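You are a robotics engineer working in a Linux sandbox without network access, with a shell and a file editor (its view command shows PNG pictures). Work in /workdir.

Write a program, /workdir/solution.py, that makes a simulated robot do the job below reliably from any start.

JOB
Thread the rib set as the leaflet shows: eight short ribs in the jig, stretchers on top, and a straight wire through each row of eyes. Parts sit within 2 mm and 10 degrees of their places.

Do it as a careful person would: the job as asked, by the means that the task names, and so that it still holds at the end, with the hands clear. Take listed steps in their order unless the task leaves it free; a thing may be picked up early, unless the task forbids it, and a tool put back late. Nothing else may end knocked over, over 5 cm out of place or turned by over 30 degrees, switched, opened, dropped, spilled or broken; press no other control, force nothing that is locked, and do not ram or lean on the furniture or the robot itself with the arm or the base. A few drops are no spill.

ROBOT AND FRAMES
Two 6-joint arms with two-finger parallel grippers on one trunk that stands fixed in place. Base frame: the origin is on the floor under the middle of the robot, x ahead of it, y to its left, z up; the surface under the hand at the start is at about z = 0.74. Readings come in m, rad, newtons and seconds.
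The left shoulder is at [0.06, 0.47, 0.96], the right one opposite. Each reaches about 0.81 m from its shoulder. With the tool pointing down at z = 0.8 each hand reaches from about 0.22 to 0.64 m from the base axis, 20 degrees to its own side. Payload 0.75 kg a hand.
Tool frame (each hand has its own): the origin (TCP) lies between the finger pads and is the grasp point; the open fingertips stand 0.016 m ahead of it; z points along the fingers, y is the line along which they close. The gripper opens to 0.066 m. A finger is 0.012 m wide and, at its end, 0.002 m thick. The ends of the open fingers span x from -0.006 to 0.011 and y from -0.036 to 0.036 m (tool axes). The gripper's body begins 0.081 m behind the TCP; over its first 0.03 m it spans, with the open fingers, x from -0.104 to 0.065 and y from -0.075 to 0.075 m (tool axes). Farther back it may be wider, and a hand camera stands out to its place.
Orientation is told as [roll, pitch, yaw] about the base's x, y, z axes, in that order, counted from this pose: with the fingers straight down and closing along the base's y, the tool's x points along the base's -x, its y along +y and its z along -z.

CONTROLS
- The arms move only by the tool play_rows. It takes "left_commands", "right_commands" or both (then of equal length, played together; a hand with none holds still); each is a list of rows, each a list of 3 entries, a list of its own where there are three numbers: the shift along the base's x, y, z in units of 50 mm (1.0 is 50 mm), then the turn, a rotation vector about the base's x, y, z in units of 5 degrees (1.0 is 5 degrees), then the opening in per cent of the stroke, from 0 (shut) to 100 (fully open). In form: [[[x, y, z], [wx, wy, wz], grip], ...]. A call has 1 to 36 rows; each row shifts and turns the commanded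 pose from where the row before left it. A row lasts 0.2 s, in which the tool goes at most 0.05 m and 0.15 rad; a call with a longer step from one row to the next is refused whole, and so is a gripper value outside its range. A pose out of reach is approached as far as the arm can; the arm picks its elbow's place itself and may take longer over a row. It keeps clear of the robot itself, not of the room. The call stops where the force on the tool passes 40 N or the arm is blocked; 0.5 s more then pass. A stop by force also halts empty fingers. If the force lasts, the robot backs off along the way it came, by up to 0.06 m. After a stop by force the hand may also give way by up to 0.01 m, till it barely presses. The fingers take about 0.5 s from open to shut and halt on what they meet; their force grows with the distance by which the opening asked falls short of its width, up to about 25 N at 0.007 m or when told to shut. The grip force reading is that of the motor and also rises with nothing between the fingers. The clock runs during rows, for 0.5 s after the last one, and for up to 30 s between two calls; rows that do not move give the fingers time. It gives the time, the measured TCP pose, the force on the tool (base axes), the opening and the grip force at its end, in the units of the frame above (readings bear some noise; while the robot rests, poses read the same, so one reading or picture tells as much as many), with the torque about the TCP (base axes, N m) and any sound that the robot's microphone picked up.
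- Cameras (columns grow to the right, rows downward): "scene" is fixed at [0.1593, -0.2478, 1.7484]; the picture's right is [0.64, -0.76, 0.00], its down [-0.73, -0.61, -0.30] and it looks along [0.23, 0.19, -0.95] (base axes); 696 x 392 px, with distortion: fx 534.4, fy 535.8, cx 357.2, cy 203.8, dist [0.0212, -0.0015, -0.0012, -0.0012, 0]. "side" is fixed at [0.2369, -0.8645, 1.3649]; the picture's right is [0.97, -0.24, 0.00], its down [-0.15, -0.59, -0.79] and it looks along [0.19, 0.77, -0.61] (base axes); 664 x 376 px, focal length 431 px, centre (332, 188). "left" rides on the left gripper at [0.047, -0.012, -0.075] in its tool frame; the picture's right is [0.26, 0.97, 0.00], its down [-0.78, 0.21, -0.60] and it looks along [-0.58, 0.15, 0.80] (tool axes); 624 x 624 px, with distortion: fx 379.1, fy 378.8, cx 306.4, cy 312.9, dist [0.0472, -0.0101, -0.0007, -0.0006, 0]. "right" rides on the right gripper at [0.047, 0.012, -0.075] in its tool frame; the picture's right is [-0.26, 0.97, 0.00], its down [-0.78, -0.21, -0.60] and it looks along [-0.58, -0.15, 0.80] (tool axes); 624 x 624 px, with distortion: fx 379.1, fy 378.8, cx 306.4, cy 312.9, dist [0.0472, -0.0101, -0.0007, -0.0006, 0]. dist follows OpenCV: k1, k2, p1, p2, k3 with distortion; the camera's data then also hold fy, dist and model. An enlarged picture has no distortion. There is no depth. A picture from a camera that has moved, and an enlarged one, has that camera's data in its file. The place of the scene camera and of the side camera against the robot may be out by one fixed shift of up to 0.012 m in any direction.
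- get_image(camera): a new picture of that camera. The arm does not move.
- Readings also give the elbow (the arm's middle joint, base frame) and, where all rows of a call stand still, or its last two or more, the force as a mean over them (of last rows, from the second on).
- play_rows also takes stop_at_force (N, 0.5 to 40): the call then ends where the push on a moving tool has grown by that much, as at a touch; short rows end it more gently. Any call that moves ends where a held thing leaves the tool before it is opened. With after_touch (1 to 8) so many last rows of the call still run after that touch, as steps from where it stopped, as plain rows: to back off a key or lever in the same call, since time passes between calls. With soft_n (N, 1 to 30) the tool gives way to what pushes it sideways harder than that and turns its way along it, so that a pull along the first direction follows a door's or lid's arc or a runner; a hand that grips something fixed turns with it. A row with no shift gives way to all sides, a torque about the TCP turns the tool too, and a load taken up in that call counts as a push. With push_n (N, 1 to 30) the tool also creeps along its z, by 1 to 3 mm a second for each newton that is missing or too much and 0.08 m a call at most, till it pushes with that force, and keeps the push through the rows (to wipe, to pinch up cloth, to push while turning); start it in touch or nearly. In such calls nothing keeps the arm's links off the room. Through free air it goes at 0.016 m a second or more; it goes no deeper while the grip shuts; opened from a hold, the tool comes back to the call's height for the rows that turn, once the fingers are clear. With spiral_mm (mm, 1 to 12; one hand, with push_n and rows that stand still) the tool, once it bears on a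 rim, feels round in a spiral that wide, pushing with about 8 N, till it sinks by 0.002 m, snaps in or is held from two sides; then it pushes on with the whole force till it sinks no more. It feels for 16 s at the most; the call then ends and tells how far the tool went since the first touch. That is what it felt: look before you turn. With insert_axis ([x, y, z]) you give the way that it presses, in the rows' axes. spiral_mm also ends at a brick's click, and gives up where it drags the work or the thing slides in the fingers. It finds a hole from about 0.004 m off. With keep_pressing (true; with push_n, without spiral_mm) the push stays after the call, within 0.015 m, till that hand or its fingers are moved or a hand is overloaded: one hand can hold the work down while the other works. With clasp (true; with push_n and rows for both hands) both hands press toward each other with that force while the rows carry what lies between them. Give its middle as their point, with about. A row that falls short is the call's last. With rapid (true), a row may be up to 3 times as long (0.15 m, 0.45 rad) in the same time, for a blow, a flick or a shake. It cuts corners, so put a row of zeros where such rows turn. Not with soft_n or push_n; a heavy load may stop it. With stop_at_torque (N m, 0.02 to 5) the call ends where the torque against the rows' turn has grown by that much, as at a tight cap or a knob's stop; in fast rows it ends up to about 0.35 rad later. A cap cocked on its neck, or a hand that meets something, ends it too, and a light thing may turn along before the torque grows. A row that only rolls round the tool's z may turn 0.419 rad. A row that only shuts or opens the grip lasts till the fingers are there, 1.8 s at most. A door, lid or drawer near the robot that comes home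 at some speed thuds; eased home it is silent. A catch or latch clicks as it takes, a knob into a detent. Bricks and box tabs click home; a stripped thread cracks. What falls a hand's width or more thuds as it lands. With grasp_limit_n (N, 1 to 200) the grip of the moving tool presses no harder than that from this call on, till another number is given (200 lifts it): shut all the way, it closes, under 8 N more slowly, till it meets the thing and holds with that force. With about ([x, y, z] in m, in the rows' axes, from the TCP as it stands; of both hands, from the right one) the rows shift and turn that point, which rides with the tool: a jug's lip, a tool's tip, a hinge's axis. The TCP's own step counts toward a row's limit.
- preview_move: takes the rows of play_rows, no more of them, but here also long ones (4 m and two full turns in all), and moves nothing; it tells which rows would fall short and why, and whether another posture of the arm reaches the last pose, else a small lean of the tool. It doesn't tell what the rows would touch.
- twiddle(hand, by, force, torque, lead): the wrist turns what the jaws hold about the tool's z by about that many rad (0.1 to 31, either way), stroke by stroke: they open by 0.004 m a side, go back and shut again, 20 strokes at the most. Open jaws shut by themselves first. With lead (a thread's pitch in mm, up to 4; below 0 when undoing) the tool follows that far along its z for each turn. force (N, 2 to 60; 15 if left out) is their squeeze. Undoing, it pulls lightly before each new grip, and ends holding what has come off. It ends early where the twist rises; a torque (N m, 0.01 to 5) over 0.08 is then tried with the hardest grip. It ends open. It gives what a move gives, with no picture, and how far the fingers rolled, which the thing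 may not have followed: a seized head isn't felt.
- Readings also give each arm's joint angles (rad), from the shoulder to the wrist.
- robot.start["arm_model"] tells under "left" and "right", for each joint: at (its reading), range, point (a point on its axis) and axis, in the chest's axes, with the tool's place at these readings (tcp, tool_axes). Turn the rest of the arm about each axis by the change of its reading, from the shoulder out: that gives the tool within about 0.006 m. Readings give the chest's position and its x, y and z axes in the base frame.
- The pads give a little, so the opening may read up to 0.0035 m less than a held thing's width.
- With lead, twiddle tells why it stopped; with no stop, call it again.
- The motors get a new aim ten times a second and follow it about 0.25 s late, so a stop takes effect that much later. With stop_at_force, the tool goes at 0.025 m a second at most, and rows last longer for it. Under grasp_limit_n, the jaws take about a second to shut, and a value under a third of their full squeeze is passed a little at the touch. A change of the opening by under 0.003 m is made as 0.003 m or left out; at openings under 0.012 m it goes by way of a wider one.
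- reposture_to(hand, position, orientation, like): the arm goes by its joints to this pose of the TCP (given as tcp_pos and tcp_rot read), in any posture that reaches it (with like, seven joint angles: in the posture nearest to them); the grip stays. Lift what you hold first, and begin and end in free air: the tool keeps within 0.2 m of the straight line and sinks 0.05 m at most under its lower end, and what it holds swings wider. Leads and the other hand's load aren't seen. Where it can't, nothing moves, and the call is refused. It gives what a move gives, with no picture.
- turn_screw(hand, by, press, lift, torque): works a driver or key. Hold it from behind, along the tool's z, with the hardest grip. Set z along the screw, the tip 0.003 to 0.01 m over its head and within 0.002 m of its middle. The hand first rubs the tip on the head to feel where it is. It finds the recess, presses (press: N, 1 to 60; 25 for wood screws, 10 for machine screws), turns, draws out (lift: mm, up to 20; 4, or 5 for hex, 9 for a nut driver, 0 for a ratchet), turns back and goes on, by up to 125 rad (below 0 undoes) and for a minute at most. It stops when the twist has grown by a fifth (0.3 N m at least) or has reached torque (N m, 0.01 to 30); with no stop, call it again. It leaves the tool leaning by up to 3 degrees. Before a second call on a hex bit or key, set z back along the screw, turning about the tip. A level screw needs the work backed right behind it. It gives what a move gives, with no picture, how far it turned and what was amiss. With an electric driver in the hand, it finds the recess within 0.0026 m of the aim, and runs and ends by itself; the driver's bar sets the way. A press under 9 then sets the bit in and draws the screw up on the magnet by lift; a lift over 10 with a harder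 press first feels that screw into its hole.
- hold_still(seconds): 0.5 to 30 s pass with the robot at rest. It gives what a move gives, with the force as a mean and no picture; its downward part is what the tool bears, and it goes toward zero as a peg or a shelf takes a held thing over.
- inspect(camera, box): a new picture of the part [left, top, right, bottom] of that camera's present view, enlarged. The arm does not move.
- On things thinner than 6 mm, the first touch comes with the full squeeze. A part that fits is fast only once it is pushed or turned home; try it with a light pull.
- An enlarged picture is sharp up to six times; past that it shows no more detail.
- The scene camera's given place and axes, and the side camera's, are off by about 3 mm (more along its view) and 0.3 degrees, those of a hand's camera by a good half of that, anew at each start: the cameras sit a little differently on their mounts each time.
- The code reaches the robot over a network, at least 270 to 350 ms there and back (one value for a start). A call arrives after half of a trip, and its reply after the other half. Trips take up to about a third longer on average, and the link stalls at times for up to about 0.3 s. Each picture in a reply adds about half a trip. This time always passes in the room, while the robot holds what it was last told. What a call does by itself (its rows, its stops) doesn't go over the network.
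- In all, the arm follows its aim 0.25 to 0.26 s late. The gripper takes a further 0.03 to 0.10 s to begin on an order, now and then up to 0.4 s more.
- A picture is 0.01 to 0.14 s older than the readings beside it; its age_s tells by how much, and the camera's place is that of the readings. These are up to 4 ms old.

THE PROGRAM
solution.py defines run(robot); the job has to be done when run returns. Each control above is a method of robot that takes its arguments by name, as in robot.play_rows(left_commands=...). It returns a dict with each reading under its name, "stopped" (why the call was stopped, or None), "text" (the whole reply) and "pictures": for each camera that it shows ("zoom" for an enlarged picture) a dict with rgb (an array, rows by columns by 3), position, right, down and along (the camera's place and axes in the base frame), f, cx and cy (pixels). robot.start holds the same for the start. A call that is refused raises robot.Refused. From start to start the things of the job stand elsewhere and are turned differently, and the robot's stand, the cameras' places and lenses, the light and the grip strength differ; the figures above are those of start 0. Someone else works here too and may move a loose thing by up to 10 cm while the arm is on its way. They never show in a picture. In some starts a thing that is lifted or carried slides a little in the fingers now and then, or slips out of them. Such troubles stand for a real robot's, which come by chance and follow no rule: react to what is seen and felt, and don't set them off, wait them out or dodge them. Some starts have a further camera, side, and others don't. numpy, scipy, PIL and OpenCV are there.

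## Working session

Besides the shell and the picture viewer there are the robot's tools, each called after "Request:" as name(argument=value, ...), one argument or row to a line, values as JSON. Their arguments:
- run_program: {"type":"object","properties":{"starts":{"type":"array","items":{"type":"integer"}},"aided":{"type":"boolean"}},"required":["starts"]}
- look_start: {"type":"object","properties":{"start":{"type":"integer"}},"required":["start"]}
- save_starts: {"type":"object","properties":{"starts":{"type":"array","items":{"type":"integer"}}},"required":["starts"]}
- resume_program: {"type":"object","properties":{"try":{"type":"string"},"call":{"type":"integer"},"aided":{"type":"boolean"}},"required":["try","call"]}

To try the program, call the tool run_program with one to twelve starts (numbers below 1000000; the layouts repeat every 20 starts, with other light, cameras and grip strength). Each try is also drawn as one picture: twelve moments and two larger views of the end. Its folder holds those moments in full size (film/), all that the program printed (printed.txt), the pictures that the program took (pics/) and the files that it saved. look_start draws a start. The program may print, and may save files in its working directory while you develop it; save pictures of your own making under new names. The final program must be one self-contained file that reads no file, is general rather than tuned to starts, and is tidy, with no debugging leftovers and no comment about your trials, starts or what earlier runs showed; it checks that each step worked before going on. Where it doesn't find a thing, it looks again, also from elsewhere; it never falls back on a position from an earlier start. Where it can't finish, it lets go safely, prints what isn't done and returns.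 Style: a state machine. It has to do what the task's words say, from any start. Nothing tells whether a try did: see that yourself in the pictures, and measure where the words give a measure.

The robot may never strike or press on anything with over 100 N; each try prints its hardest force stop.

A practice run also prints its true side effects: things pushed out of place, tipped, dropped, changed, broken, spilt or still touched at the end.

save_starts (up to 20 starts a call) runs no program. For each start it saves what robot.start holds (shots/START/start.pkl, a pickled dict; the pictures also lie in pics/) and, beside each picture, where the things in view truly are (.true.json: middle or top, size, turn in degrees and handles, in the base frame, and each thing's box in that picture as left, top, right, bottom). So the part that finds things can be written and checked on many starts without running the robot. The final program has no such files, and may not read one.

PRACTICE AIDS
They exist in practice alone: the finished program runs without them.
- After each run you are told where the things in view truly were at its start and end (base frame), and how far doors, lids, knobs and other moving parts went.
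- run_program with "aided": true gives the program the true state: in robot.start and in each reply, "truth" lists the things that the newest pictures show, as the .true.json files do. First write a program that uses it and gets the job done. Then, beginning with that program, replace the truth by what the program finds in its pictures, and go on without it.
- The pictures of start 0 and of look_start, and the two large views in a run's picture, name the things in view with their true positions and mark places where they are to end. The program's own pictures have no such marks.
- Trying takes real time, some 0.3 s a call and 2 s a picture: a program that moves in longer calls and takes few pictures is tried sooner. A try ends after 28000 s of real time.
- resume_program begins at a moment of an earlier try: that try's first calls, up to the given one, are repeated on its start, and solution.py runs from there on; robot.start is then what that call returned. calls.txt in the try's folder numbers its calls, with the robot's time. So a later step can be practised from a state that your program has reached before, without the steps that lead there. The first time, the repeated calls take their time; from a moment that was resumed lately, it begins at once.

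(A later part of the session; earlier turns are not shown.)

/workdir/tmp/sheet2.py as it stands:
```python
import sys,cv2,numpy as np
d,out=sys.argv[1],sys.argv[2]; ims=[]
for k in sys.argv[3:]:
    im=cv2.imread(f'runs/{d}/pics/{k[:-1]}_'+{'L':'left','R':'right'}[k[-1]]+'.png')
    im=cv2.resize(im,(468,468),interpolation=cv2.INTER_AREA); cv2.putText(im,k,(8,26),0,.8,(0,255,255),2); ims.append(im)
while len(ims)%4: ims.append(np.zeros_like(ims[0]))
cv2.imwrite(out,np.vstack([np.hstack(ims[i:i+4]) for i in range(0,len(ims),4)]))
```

Request:
run_program(
  starts=[410720,421821,432922,443023,454124,465225,476326,487427,498528,509629],
)

```text
start 410720: the program ran to its end; ended at 1705 s after 644 calls; force stops 0; side effects: none; picture: runs/045_start410720/film.png
truly, at the start (base frame, m): threading jig middle [0.41, -0.115, 0.756], turned -90.0 degrees; short black rib middle [0.407, 0.229, 0.764], turned -90.0 degrees; short black rib middle [0.407, 0.205, 0.764], turned -90.0 degrees; short black rib middle [0.413, 0.181, 0.764], turned 90.0 degrees; short black rib middle [0.407, 0.157, 0.764], turned -90.0 degrees; short black rib middle [0.407, 0.133, 0.764], turned -90.0 degrees; short black rib middle [0.413, 0.109, 0.764], turned 90.0 degrees; short black rib middle [0.407, 0.085, 0.764], turned -90.0 degrees; short black rib middle [0.407, 0.061, 0.764], turned -90.0 degrees; straight wire middle [0.401, -0.404, 0.759], turned -110.0 degrees; straight wire middle [0.368, -0.392, 0.759], turned -110.0 degrees; long rib holder middle [0.41, 0.145, 0.754], turned -90.0 degrees; wire holder middle [0.384, -0.398, 0.75], turned -110.0 degrees; rib set leaflet middle [0.742, -0.115, 0.873], turned -81.0 degrees
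truly, at the end (base frame, m): threading jig middle [0.41, -0.115, 0.756], turned -90.0 degrees; short black rib middle [0.407, -0.148, 0.765], turned -90.0 degrees; short black rib middle [0.407, -0.17, 0.765], turned -90.0 degrees; short black rib middle [0.407, -0.081, 0.765], turned -90.0 degrees; short black rib middle [0.407, -0.037, 0.765], turned -90.0 degrees; short black rib middle [0.407, -0.126, 0.765], turned -90.0 degrees; short black rib middle [0.407, -0.192, 0.765], turned -90.0 degrees; short black rib middle [0.407, -0.06, 0.765], turned -90.0 degrees; short black rib middle [0.407, -0.104, 0.765], turned -90.0 degrees; straight wire middle [0.545, -0.115, 0.762], turned 90.0 degrees; straight wire middle [0.295, -0.115, 0.767], turned 90.0 degrees; wire holder middle [0.393, -0.413, 0.75], turned -111.0 degrees; long rib holder middle [0.41, 0.144, 0.754], turned -89.0 degrees
Setback: the holder comes along with the wire.
Setback: the holder comes along with the wire.
Setback: the holder comes along with the wire.
Setback: the holder comes along with the wire.
Setback: the right arm has stopped: the wire has slipped out.
Setback: the holder comes along with the wire.
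Setback: the holder comes along with the wire.
Setback: the holder comes along with the wire.
Setback: the right arm has stopped: the wire has slipped out.
Setback: the holder comes along with the wire.

start 421821: the program ran to its end; ended at 973 s after 365 calls; force stops 0; side effects: none; picture: runs/045_start421821/film.png
truly, at the start (base frame, m): threading jig middle [0.41, -0.015, 0.756], turned -90.0 degrees; short black rib middle [0.407, 0.329, 0.764], turned -90.0 degrees; short black rib middle [0.407, 0.305, 0.764], turned -90.0 degrees; short black rib middle [0.413, 0.281, 0.764], turned 90.0 degrees; short black rib middle [0.407, 0.257, 0.764], turned -90.0 degrees; short black rib middle [0.407, 0.233, 0.764], turned -90.0 degrees; short black rib middle [0.413, 0.209, 0.764], turned 90.0 degrees; short black rib middle [0.407, 0.185, 0.764], turned -90.0 degrees; short black rib middle [0.407, 0.161, 0.764], turned -90.0 degrees; straight wire middle [0.433, -0.326, 0.759], turned -74.0 degrees; straight wire middle [0.398, -0.335, 0.759], turned -74.0 degrees; long rib holder middle [0.41, 0.245, 0.754], turned -90.0 degrees; wire holder middle [0.415, -0.33, 0.75], turned -74.0 degrees; red cloth middle [0.743, 0.395, 0.761], its own corners [[0.693, 0.501, 0.755], [0.747, 0.432, 0.741], [0.676, 0.246, 0.741], [0.781, 0.447, 0.741]], 27% lying open; rib set leaflet middle [0.739, -0.079, 0.873], turned -86.0 degrees
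truly, at the end (base frame, m): threading jig middle [0.41, -0.015, 0.756], turned -90.0 degrees; short black rib middle [0.406, -0.004, 0.765], turned -90.0 degrees; short black rib middle [0.407, 0.062, 0.765], turned -90.0 degrees; short black rib middle [0.407, -0.092, 0.765], turned -90.0 degrees; short black rib middle [0.407, 0.018, 0.765], turned -90.0 degrees; short black rib middle [0.407, -0.026, 0.765], turned -90.0 degrees; short black rib middle [0.406, 0.04, 0.765], turned -90.0 degrees; short black rib middle [0.407, -0.07, 0.765], turned -90.0 degrees; short black rib middle [0.407, -0.048, 0.765], turned -90.0 degrees; straight wire middle [0.295, -0.016, 0.767], turned -90.0 degrees; straight wire middle [0.545, -0.015, 0.762], turned -90.0 degrees; wire holder middle [0.416, -0.33, 0.75], turned -74.0 degrees; long rib holder middle [0.41, 0.246, 0.754], turned -90.0 degrees; red rosette middle [0.435, -0.825, 0.76], turned -90.0 degrees
Setback: the rib is not seated.
Setback: the wire holder is not to be found.

start 432922: the program ran to its end; ended at 900 s after 339 calls; force stops 0; side effects: none; picture: runs/045_start432922/film.png
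truly, at the start (base frame, m): threading jig middle [0.51, 0.035, 0.756], turned -90.0 degrees; short black rib middle [0.507, 0.379, 0.764], turned -90.0 degrees; short black rib middle [0.507, 0.355, 0.764], turned -90.0 degrees; short black rib middle [0.513, 0.331, 0.764], turned 90.0 degrees; short black rib middle [0.507, 0.307, 0.764], turned -90.0 degrees; short black rib middle [0.507, 0.283, 0.764], turned -90.0 degrees; short black rib middle [0.513, 0.259, 0.764], turned 90.0 degrees; short black rib middle [0.507, 0.235, 0.764], turned -90.0 degrees; short black rib middle [0.507, 0.211, 0.764], turned -90.0 degrees; straight wire middle [0.566, -0.255, 0.759], turned -72.0 degrees; straight wire middle [0.532, -0.267, 0.759], turned -72.0 degrees; long rib holder middle [0.51, 0.295, 0.754], turned -90.0 degrees
truly, at the end (base frame, m): threading jig middle [0.51, 0.035, 0.756], turned -90.0 degrees; short black rib middle [0.506, 0.09, 0.765], turned -90.0 degrees; short black rib middle [0.507, 0.068, 0.765], turned -90.0 degrees; short black rib middle [0.506, 0.112, 0.765], turned -90.0 degrees; short black rib middle [0.507, 0.046, 0.765], turned -90.0 degrees; short black rib middle [0.507, -0.042, 0.765], turned -90.0 degrees; short black rib middle [0.506, -0.02, 0.765], turned -90.0 degrees; short black rib middle [0.506, 0.024, 0.765], turned -90.0 degrees; short black rib middle [0.506, 0.002, 0.765], turned -90.0 degrees; straight wire middle [0.645, 0.035, 0.762], turned -90.0 degrees; straight wire middle [0.395, 0.034, 0.767], turned -90.0 degrees; long rib holder middle [0.51, 0.295, 0.754], turned -90.0 degrees; wire holder middle [0.546, -0.262, 0.75], turned -72.0 degrees; red rosette middle [0.535, -0.775, 0.76], turned -90.0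 degrees

start 443023: the program ran to its end; ended at 825 s after 317 calls; force stops 0; side effects: none; picture: runs/045_start443023/film.png
truly, at the start (base frame, m): threading jig middle [0.41, 0.035, 0.756], turned -90.0 degrees; short black rib middle [0.406, 0.379, 0.764], turned -90.0 degrees; short black rib middle [0.406, 0.355, 0.764], turned -90.0 degrees; short black rib middle [0.413, 0.331, 0.764], turned 90.0 degrees; short black rib middle [0.406, 0.307, 0.764], turned -90.0 degrees; short black rib middle [0.406, 0.283, 0.764], turned -90.0 degrees; short black rib middle [0.413, 0.259, 0.764], turned 90.0 degrees; short black rib middle [0.407, 0.235, 0.764], turned -90.0 degrees; short black rib middle [0.407, 0.211, 0.764], turned -90.0 degrees; straight wire middle [0.423, -0.251, 0.759], turned -113.0 degrees; straight wire middle [0.39, -0.237, 0.759], turned -113.0 degrees; long rib holder middle [0.41, 0.295, 0.754], turned -90.0 degrees; wire holder middle [0.407, -0.244, 0.75], turned -113.0 degrees; rib set leaflet middle [0.714, 0.034, 0.873], turned -82.0 degrees; red cloth middle [0.743, 0.445, 0.761], its own corners [[0.692, 0.551, 0.755], [0.747, 0.482, 0.741], [0.676, 0.297, 0.741], [0.78, 0.497, 0.741]], 27% lying open
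truly, at the end (base frame, m): threading jig middle [0.41, 0.035, 0.756], turned -90.0 degrees; short black rib middle [0.406, 0.068, 0.765], turned -90.0 degrees; short black rib middle [0.407, 0.09, 0.765], turned -90.0 degrees; short black rib middle [0.407, 0.024, 0.765], turned -90.0 degrees; short black rib middle [0.407, 0.112, 0.765], turned -90.0 degrees; short black rib middle [0.407, 0.002, 0.765], turned -90.0 degrees; short black rib middle [0.406, 0.046, 0.765], turned -90.0 degrees; short black rib middle [0.407, -0.02, 0.765], turned -90.0 degrees; short black rib middle [0.407, -0.042, 0.765], turned -90.0 degrees; straight wire middle [0.295, 0.035, 0.767], turned 90.0 degrees; straight wire middle [0.545, 0.035, 0.762], turned 90.0 degrees; long rib holder middle [0.41, 0.292, 0.754], turned -90.0 degrees; wire holder middle [0.406, -0.244, 0.75], turned -114.0 degrees; short shaft middle [0.565, -0.775, 0.836], turned -90.0 degrees; square blue handle middle [0.435, -0.835, 0.777], turned -90.0 degrees; peg board middle [0.5, -0.805, 0.759], turned -90.0 degrees

start 454124: the program ran to its end; ended at 932 s after 361 calls; force stops 0; side effects: none; picture: runs/045_start454124/film.png
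truly, at the start (base frame, m): threading jig middle [0.41, -0.065, 0.756], turned -90.0 degrees; short black rib middle [0.407, 0.279, 0.764], turned -90.0 degrees; short black rib middle [0.407, 0.255, 0.764], turned -90.0 degrees; short black rib middle [0.413, 0.231, 0.764], turned 90.0 degrees; short black rib middle [0.407, 0.207, 0.764], turned -90.0 degrees; short black rib middle [0.407, 0.183, 0.764], turned -90.0 degrees; short black rib middle [0.413, 0.159, 0.764], turned 90.0 degrees; short black rib middle [0.407, 0.135, 0.764], turned -90.0 degrees; short black rib middle [0.407, 0.111, 0.764], turned -90.0 degrees; straight wire middle [0.425, -0.336, 0.759], turned -96.0 degrees; straight wire middle [0.389, -0.332, 0.759], turned -96.0 degrees; long rib holder middle [0.41, 0.195, 0.754], turned -90.0 degrees; wire holder middle [0.407, -0.334, 0.75], turned -96.0 degrees; red cloth middle [0.743, 0.345, 0.761], its own corners [[0.693, 0.451, 0.755], [0.747, 0.382, 0.741], [0.676, 0.196, 0.741], [0.781, 0.397, 0.741]], 27% lying open
truly, at the end (base frame, m): threading jig middle [0.41, -0.065, 0.756], turned -90.0 degrees; short black rib middle [0.407, -0.098, 0.765], turned -90.0 degrees; short black rib middle [0.407, -0.142, 0.765], turned -90.0 degrees; short black rib middle [0.407, -0.12, 0.765], turned -90.0 degrees; short black rib middle [0.406, 0.012, 0.765], turned -90.0 degrees; short black rib middle [0.407, -0.01, 0.765], turned -90.0 degrees; short black rib middle [0.407, -0.032, 0.765], turned -90.0 degrees; short black rib middle [0.406, -0.076, 0.765], turned -90.0 degrees; short black rib middle [0.407, -0.054, 0.765], turned -90.0 degrees; straight wire middle [0.295, -0.065, 0.767], turned 90.0 degrees; straight wire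 middle [0.545, -0.065, 0.762], turned 90.0 degrees; wire holder middle [0.406, -0.334, 0.75], turned -95.0 degrees; long rib holder middle [0.41, 0.197, 0.754], turned -90.0 degrees

start 465225: the program ran to its end; ended at 860 s after 326 calls; force stops 0; side effects: none; picture: runs/045_start465225/film.png
truly, at the start (base frame, m): threading jig middle [0.46, 0.035, 0.756], turned -90.0 degrees; short black rib middle [0.455, 0.377, 0.764], turned -88.0 degrees; short black rib middle [0.456, 0.353, 0.764], turned -88.0 degrees; short black rib middle [0.463, 0.329, 0.764], turned 92.0 degrees; short black rib middle [0.457, 0.305, 0.764], turned -88.0 degrees; short black rib middle [0.458, 0.281, 0.764], turned -88.0 degrees; short black rib middle [0.465, 0.257, 0.764], turned 92.0 degrees; short black rib middle [0.459, 0.233, 0.764], turned -88.0 degrees; short black rib middle [0.46, 0.209, 0.764], turned -88.0 degrees; straight wire middle [0.466, -0.232, 0.759], turned -76.0 degrees; straight wire middle [0.431, -0.241, 0.759], turned -76.0 degrees; long rib holder middle [0.461, 0.293, 0.754], turned -88.0 degrees; wire holder middle [0.448, -0.236, 0.75], turned -76.0 degrees
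truly, at the end (base frame, m): threading jig middle [0.46, 0.035, 0.756], turned -90.0 degrees; short black rib middle [0.456, 0.046, 0.765], turned -90.0 degrees; short black rib middle [0.456, 0.09, 0.765], turned -90.0 degrees; short black rib middle [0.457, 0.068, 0.765], turned -90.0 degrees; short black rib middle [0.457, 0.024, 0.765], turned -90.0 degrees; short black rib middle [0.456, 0.112, 0.765], turned -90.0 degrees; short black rib middle [0.457, -0.042, 0.765], turned -90.0 degrees; short black rib middle [0.457, 0.002, 0.765], turned -90.0 degrees; short black rib middle [0.457, -0.02, 0.765], turned -90.0 degrees; straight wire middle [0.595, 0.034, 0.762], turned -90.0 degrees; straight wire middle [0.345, 0.036, 0.767], turned -90.0 degrees; long rib holder middle [0.46, 0.296, 0.754], turned -89.0 degrees; wire holder middle [0.447, -0.236, 0.75], turned -76.0 degrees; red rosette middle [0.485, -0.775, 0.76], turned -90.0 degrees

start 476326: the program ran to its end; ended at 981 s after 374 calls; force stops 0; side effects: none; picture: runs/045_start476326/film.png
truly, at the start (base frame, m): threading jig middle [0.46, -0.115, 0.756], turned -90.0 degrees; short black rib middle [0.457, 0.229, 0.764], turned -90.0 degrees; short black rib middle [0.457, 0.205, 0.764], turned -90.0 degrees; short black rib middle [0.463, 0.181, 0.764], turned 90.0 degrees; short black rib middle [0.457, 0.157, 0.764], turned -90.0 degrees; short black rib middle [0.457, 0.133, 0.764], turned -90.0 degrees; short black rib middle [0.463, 0.109, 0.764], turned 90.0 degrees; short black rib middle [0.457, 0.085, 0.764], turned -90.0 degrees; short black rib middle [0.457, 0.061, 0.764], turned -90.0 degrees; straight wire middle [0.457, -0.378,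 0.759], turned -92.0 degrees; straight wire middle [0.421, -0.376, 0.759], turned -92.0 degrees; long rib holder middle [0.46, 0.145, 0.754], turned -90.0 degrees; wire holder middle [0.439, -0.377, 0.75], turned -92.0 degrees
truly, at the end (base frame, m): threading jig middle [0.46, -0.115, 0.756], turned -90.0 degrees; short black rib middle [0.457, -0.082, 0.765], turned -90.0 degrees; short black rib middle [0.457, -0.104, 0.765], turned -90.0 degrees; short black rib middle [0.457, -0.148, 0.765], turned -90.0 degrees; short black rib middle [0.457, -0.126, 0.765], turned -90.0 degrees; short black rib middle [0.457, -0.06, 0.765], turned -90.0 degrees; short black rib middle [0.457, -0.17, 0.765], turned -90.0 degrees; short black rib middle [0.457, -0.038, 0.765], turned -90.0 degrees; short black rib middle [0.457, -0.192, 0.765], turned -90.0 degrees; straight wire middle [0.345, -0.115, 0.767], turned 90.0 degrees; straight wire middle [0.595, -0.114, 0.762], turned 90.0 degrees; wire holder middle [0.438, -0.377, 0.75], turned -92.0 degrees; long rib holder middle [0.46, 0.145, 0.754], turned -90.0 degrees

start 487427: the program ran to its end; ended at 849 s after 325 calls; force stops 0; side effects: none; picture: runs/045_start487427/film.png
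truly, at the start (base frame, m): threading jig middle [0.46, 0.035, 0.756], turned -90.0 degrees; short black rib middle [0.457, 0.379, 0.764], turned -90.0 degrees; short black rib middle [0.457, 0.355, 0.764], turned -90.0 degrees; short black rib middle [0.463, 0.331, 0.764], turned 90.0 degrees; short black rib middle [0.457, 0.307, 0.764], turned -90.0 degrees; short black rib middle [0.457, 0.283, 0.764], turned -90.0 degrees; short black rib middle [0.463, 0.259, 0.764], turned 90.0 degrees; short black rib middle [0.457, 0.235, 0.764], turned -90.0 degrees; short black rib middle [0.457, 0.211, 0.764], turned -90.0 degrees; straight wire middle [0.483, -0.257, 0.759], turned -87.0 degrees; straight wire middle [0.447, -0.259, 0.759], turned -87.0 degrees; long rib holder middle [0.46, 0.295, 0.754], turned -90.0 degrees; wire holder middle [0.465, -0.258, 0.75], turned -87.0 degrees; rib set leaflet middle [0.754, 0.001, 0.873], turned -88.0 degrees
truly, at the end (base frame, m): threading jig middle [0.46, 0.035, 0.756], turned -90.0 degrees; short black rib middle [0.457, -0.042, 0.765], turned -90.0 degrees; short black rib middle [0.457, 0.046, 0.765], turned -90.0 degrees; short black rib middle [0.456, 0.068, 0.765], turned -90.0 degrees; short black rib middle [0.457, 0.024, 0.765], turned -90.0 degrees; short black rib middle [0.456, 0.09, 0.765], turned -90.0 degrees; short black rib middle [0.456, 0.112, 0.765], turned -90.0 degrees; short black rib middle [0.457, 0.002, 0.765], turned -90.0 degrees; short black rib middle [0.457, -0.02, 0.765], turned -90.0 degrees; straight wire middle [0.595, 0.035, 0.762], turned -90.0 degrees; straight wire middle [0.345, 0.035, 0.767], turned -90.0 degrees; long rib holder middle [0.46, 0.297, 0.754], turned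 -90.0 degrees; wire holder middle [0.461, -0.258, 0.75], turned -87.0 degrees; red rosette middle [0.485, -0.775, 0.76], turned -90.0 degrees; buffer spring middle [0.55, -0.775, 0.762], turned -90.0 degrees

start 498528: the program ran to its end; ended at 896 s after 332 calls; force stops 0; side effects: none; picture: runs/045_start498528/film.png
truly, at the start (base frame, m): threading jig middle [0.479, 0.038, 0.756], turned -102.0 degrees; short black rib middle [0.457, 0.379, 0.764], turned -90.0 degrees; short black rib middle [0.457, 0.355, 0.764], turned -90.0 degrees; short black rib middle [0.463, 0.331, 0.764], turned 90.0 degrees; short black rib middle [0.457, 0.307, 0.764], turned -90.0 degrees; short black rib middle [0.457, 0.283, 0.764], turned -90.0 degrees; short black rib middle [0.463, 0.259, 0.764], turned 90.0 degrees; short black rib middle [0.457, 0.235, 0.764], turned -90.0 degrees; short black rib middle [0.457, 0.211, 0.764], turned -90.0 degrees; straight wire middle [0.519, -0.264, 0.759], turned -68.0 degrees; straight wire middle [0.486, -0.277, 0.759], turned -68.0 degrees; long rib holder middle [0.46, 0.295, 0.754], turned -90.0 degrees; wire holder middle [0.503, -0.27, 0.75], turned -68.0 degrees
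truly, at the end (base frame, m): threading jig middle [0.479, 0.038, 0.756], turned -102.0 degrees; short black rib middle [0.482, 0.071, 0.765], turned -102.0 degrees; short black rib middle [0.478, 0.05, 0.765], turned -102.0 degrees; short black rib middle [0.487, 0.092, 0.765], turned -102.0 degrees; short black rib middle [0.474, 0.028, 0.765], turned -102.0 degrees; short black rib middle [0.469, 0.007, 0.765], turned -102.0 degrees; short black rib middle [0.491, 0.114, 0.765], turned -102.0 degrees; short black rib middle [0.465, -0.015, 0.765], turned -102.0 degrees; short black rib middle [0.46, -0.037, 0.765], turned -102.0 degrees; straight wire middle [0.611, 0.012, 0.762], turned -102.0 degrees; straight wire middle [0.366, 0.061, 0.767], turned -101.0 degrees; long rib holder middle [0.461, 0.299, 0.754], turned -90.0 degrees; wire holder middle [0.502, -0.27, 0.75], turned -68.0 degrees; red rosette middle [0.485, -0.775, 0.76], turned -90.0 degrees
Setback: the jig is not where it was.

start 509629: the program ran to its end; ended at 841 s after 326 calls; force stops 0; side effects: none; picture: runs/045_start509629/film.png
truly, at the start (base frame, m): threading jig middle [0.41, -0.015, 0.756], turned -90.0 degrees; short black rib middle [0.407, 0.329, 0.764], turned -90.0 degrees; short black rib middle [0.407, 0.305, 0.764], turned -90.0 degrees; short black rib middle [0.413, 0.281, 0.764], turned 90.0 degrees; short black rib middle [0.407, 0.257, 0.764], turned -90.0 degrees; short black rib middle [0.407, 0.233, 0.764], turned -90.0 degrees; short black rib middle [0.413, 0.209, 0.764], turned 90.0 degrees; short black rib middle [0.407, 0.185, 0.764], turned -90.0 degrees; short black rib middle [0.407, 0.161, 0.764], turned -90.0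 degrees; straight wire middle [0.449, -0.325, 0.759], turned -91.0 degrees; straight wire middle [0.413, -0.324, 0.759], turned -91.0 degrees; long rib holder middle [0.41, 0.245, 0.754], turned -90.0 degrees; wire holder middle [0.431, -0.325, 0.75], turned -91.0 degrees
truly, at the end (base frame, m): threading jig middle [0.41, -0.015, 0.756], turned -90.0 degrees; short black rib middle [0.407, -0.092, 0.765], turned -90.0 degrees; short black rib middle [0.407, 0.062, 0.765], turned -90.0 degrees; short black rib middle [0.406, -0.004, 0.765], turned -90.0 degrees; short black rib middle [0.407, -0.026, 0.765], turned -90.0 degrees; short black rib middle [0.407, 0.018, 0.765], turned -90.0 degrees; short black rib middle [0.407, 0.04, 0.765], turned -90.0 degrees; short black rib middle [0.407, -0.07, 0.765], turned -90.0 degrees; short black rib middle [0.407, -0.048, 0.765], turned -90.0 degrees; straight wire middle [0.295, -0.016, 0.767], turned 90.0 degrees; straight wire middle [0.545, -0.014, 0.762], turned 90.0 degrees; wire holder middle [0.428, -0.326, 0.75], turned -92.0 degrees; long rib holder middle [0.41, 0.245, 0.754], turned -90.0 degrees; red rosette middle [0.435, -0.825, 0.76], turned -90.0 degrees
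```

```bash
cd /workdir && d=045_start410720; ls runs/$d/pics/*.png | xargs -n1 basename | sed 's/.png//; s/_left/L/; s/_right/R/' | sort -n | tr '\n' ' '; echo; for d in 045_start421821 045_start498528; do echo == $d; ls runs/$d/pics/*.png | xargs -n1 basename | sed 's/.png//; s/_left/L/; s/_right/R/' | sort -n | tr '\n' ' '; echo; done
```

```text
000L 000R 000_scene 000_side 004L 009R 014L 017_scene 018_side 020L 023L 027R 032L 037R 041L 045L 053L 061L 066L 071R 075L 078L 083L 086L 091L 095R 099L 103L 111R 113R 117R 124R 129R 134R 137L 141R 144R 150R 153R 157R 161L 163L 166L 175R 178R 181R 187R 191R 195R 199L 201L 204L 210R 212R 215R 221R 227R 231R 235L 237L 240L 246R 249R 252R 259R 263R 268R 271L 273L 276L 283R 285R 289R 296R 300R 304R 308L 310L 313R 315R 318R 320R 323R 327R 334R 338L 341R 343R 345R 348R 353R 360R 363L 366R 369R 371R 374R 379R 387L 391R 393R 395R 397R 400R 405R 412R 416L 419R 422R 425R 428R 433R 440L 443R 445R 447R 449R 453R 459R 467L 470R 472R 475R 477R 480R 485R 487R 489R 502R 504R 513L 515L 517L 519L 523L 525L 529R 531R 534L 537R 539R 541R 543R 546R 550R 559L 562R 564R 566R 568R 571R 576R 585L 588R 590R 592R 594R 597R 601R 608L 611R 613R 615R 617R 620R 627R 634R 638L 641R 643R 645R 648R 653R 655R 657R 671R 673R 683L 685L 687L 691L 693L 696R 698R 701L 705R 
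== 045_start421821
000L 000R 000_scene 000_side 005L 010R 014L 017L 020L 023L 029L 032L 038L 043R 048L 051L 058L 063L 068L 072R 076L 079L 084L 090L 095L 099R 103L 106L 111L 114L 119L 122R 126L 130L 134L 141L 145L 149R 153L 156L 161L 165L 169L 173R 176L 179L 184L 188L 193L 196R 200L 203L 210R 212R 215R 222R 226R 230R 234L 237R 240L 244R 246_scene 247_side 249R 251R 254L 257R 260R 262R 265L 268R 272L 275R 277R 279_scene 280_side 282R 284R 286R 288R 291R 296R 298R 300R 312R 315R 325L 327L 329L 334L 336L 339R 341R 344L 348R 350R 352R 354R 357R 363R 365R 367R 380R 382R 392L 394L 396L 400L 402L 405R 407R 410L 414R 
== 045_start498528
000L 000R 000_scene 000_side 005L 010R 014L 017L 019L 023L 030L 035L 041L 046R 051L 054L 061L 065R 069L 073L 079L 083R 086L 090L 096L 102L 107L 111R 115L 118L 123L 127L 132L 135R 139L 142L 147L 150L 154L 158R 161L 165L 169L 173L 178L 181R 185L 188L 192L 195L 200L 203R 207L 210L 214L 222L 226L 229R 232R 235L 238R 241R 243R 246R 251R 253R 255R 270R 272R 283L 287L 289L 294L 298L 301R 303R 306L 310R 312R 314R 316R 321R 326R 328R 331R 343R 345R 356L 358L 360L 362L 366L 368L 372R 374R 377L 380R 
```

View /workdir/runs/045_start410720/film.png

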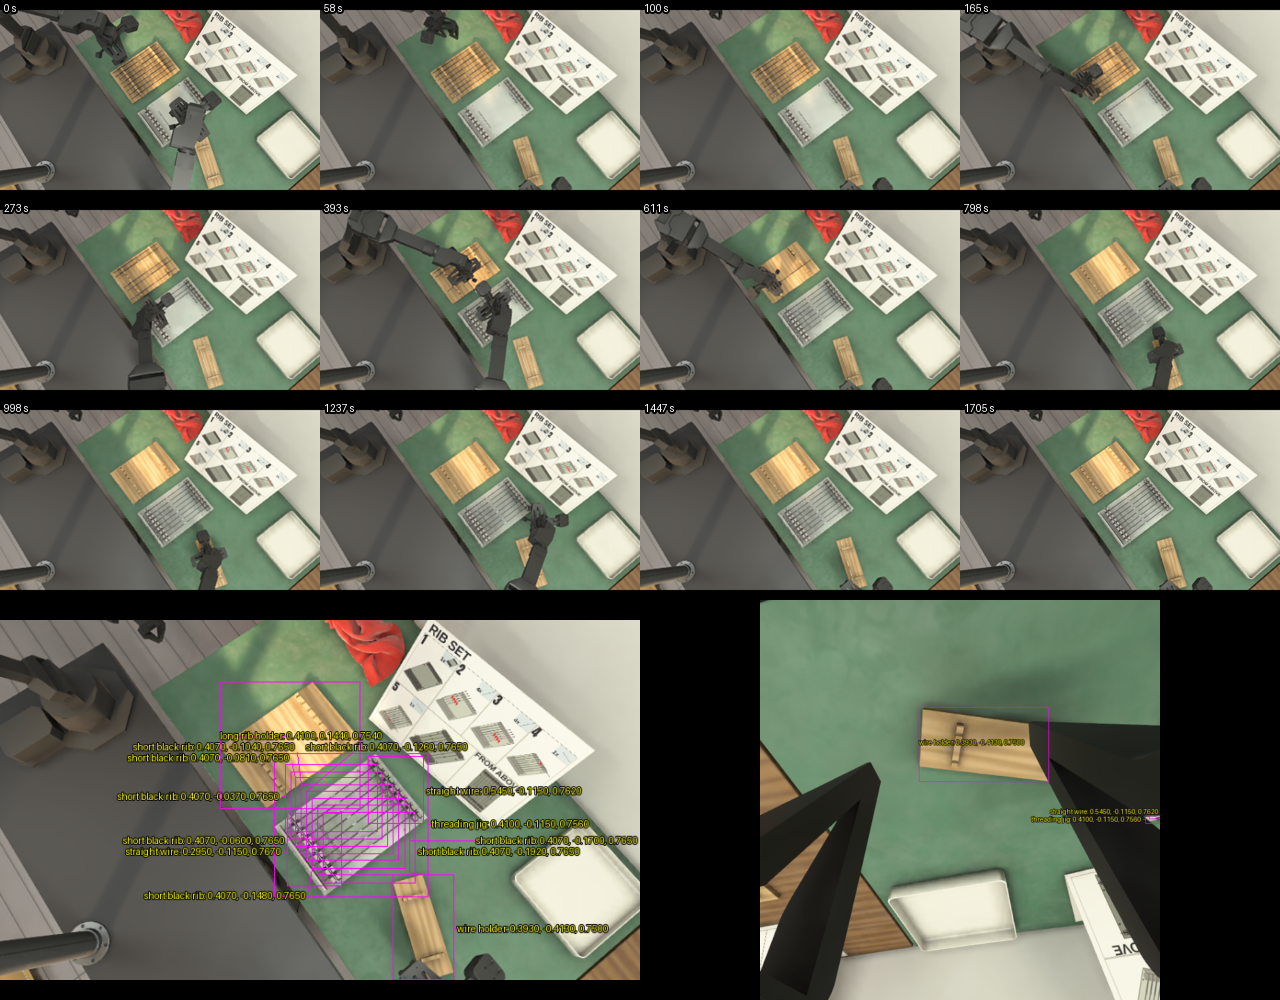

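```bash
cd /workdir && python3 tmp/sheet2.py 045_start410720 tmp/s1.png 320R 323R 327R 341R 345R 348R 353R 366R 371R 374R 379R 393R 397R 400R 405R 419R
python3 tmp/sheet2.py 045_start410720 tmp/s2.png 425R 428R 433R 443R 449R 453R 459R 472R 477R 480R 485R 537R 543R 546R 550R 564R
python3 tmp/sheet2.py 045_start410720 tmp/s3.png 568R 571R 576R 590R 594R 597R 601R 613R 617R 620R 627R 641R 645R 648R 653R 655R
```

```text
(no output)
```

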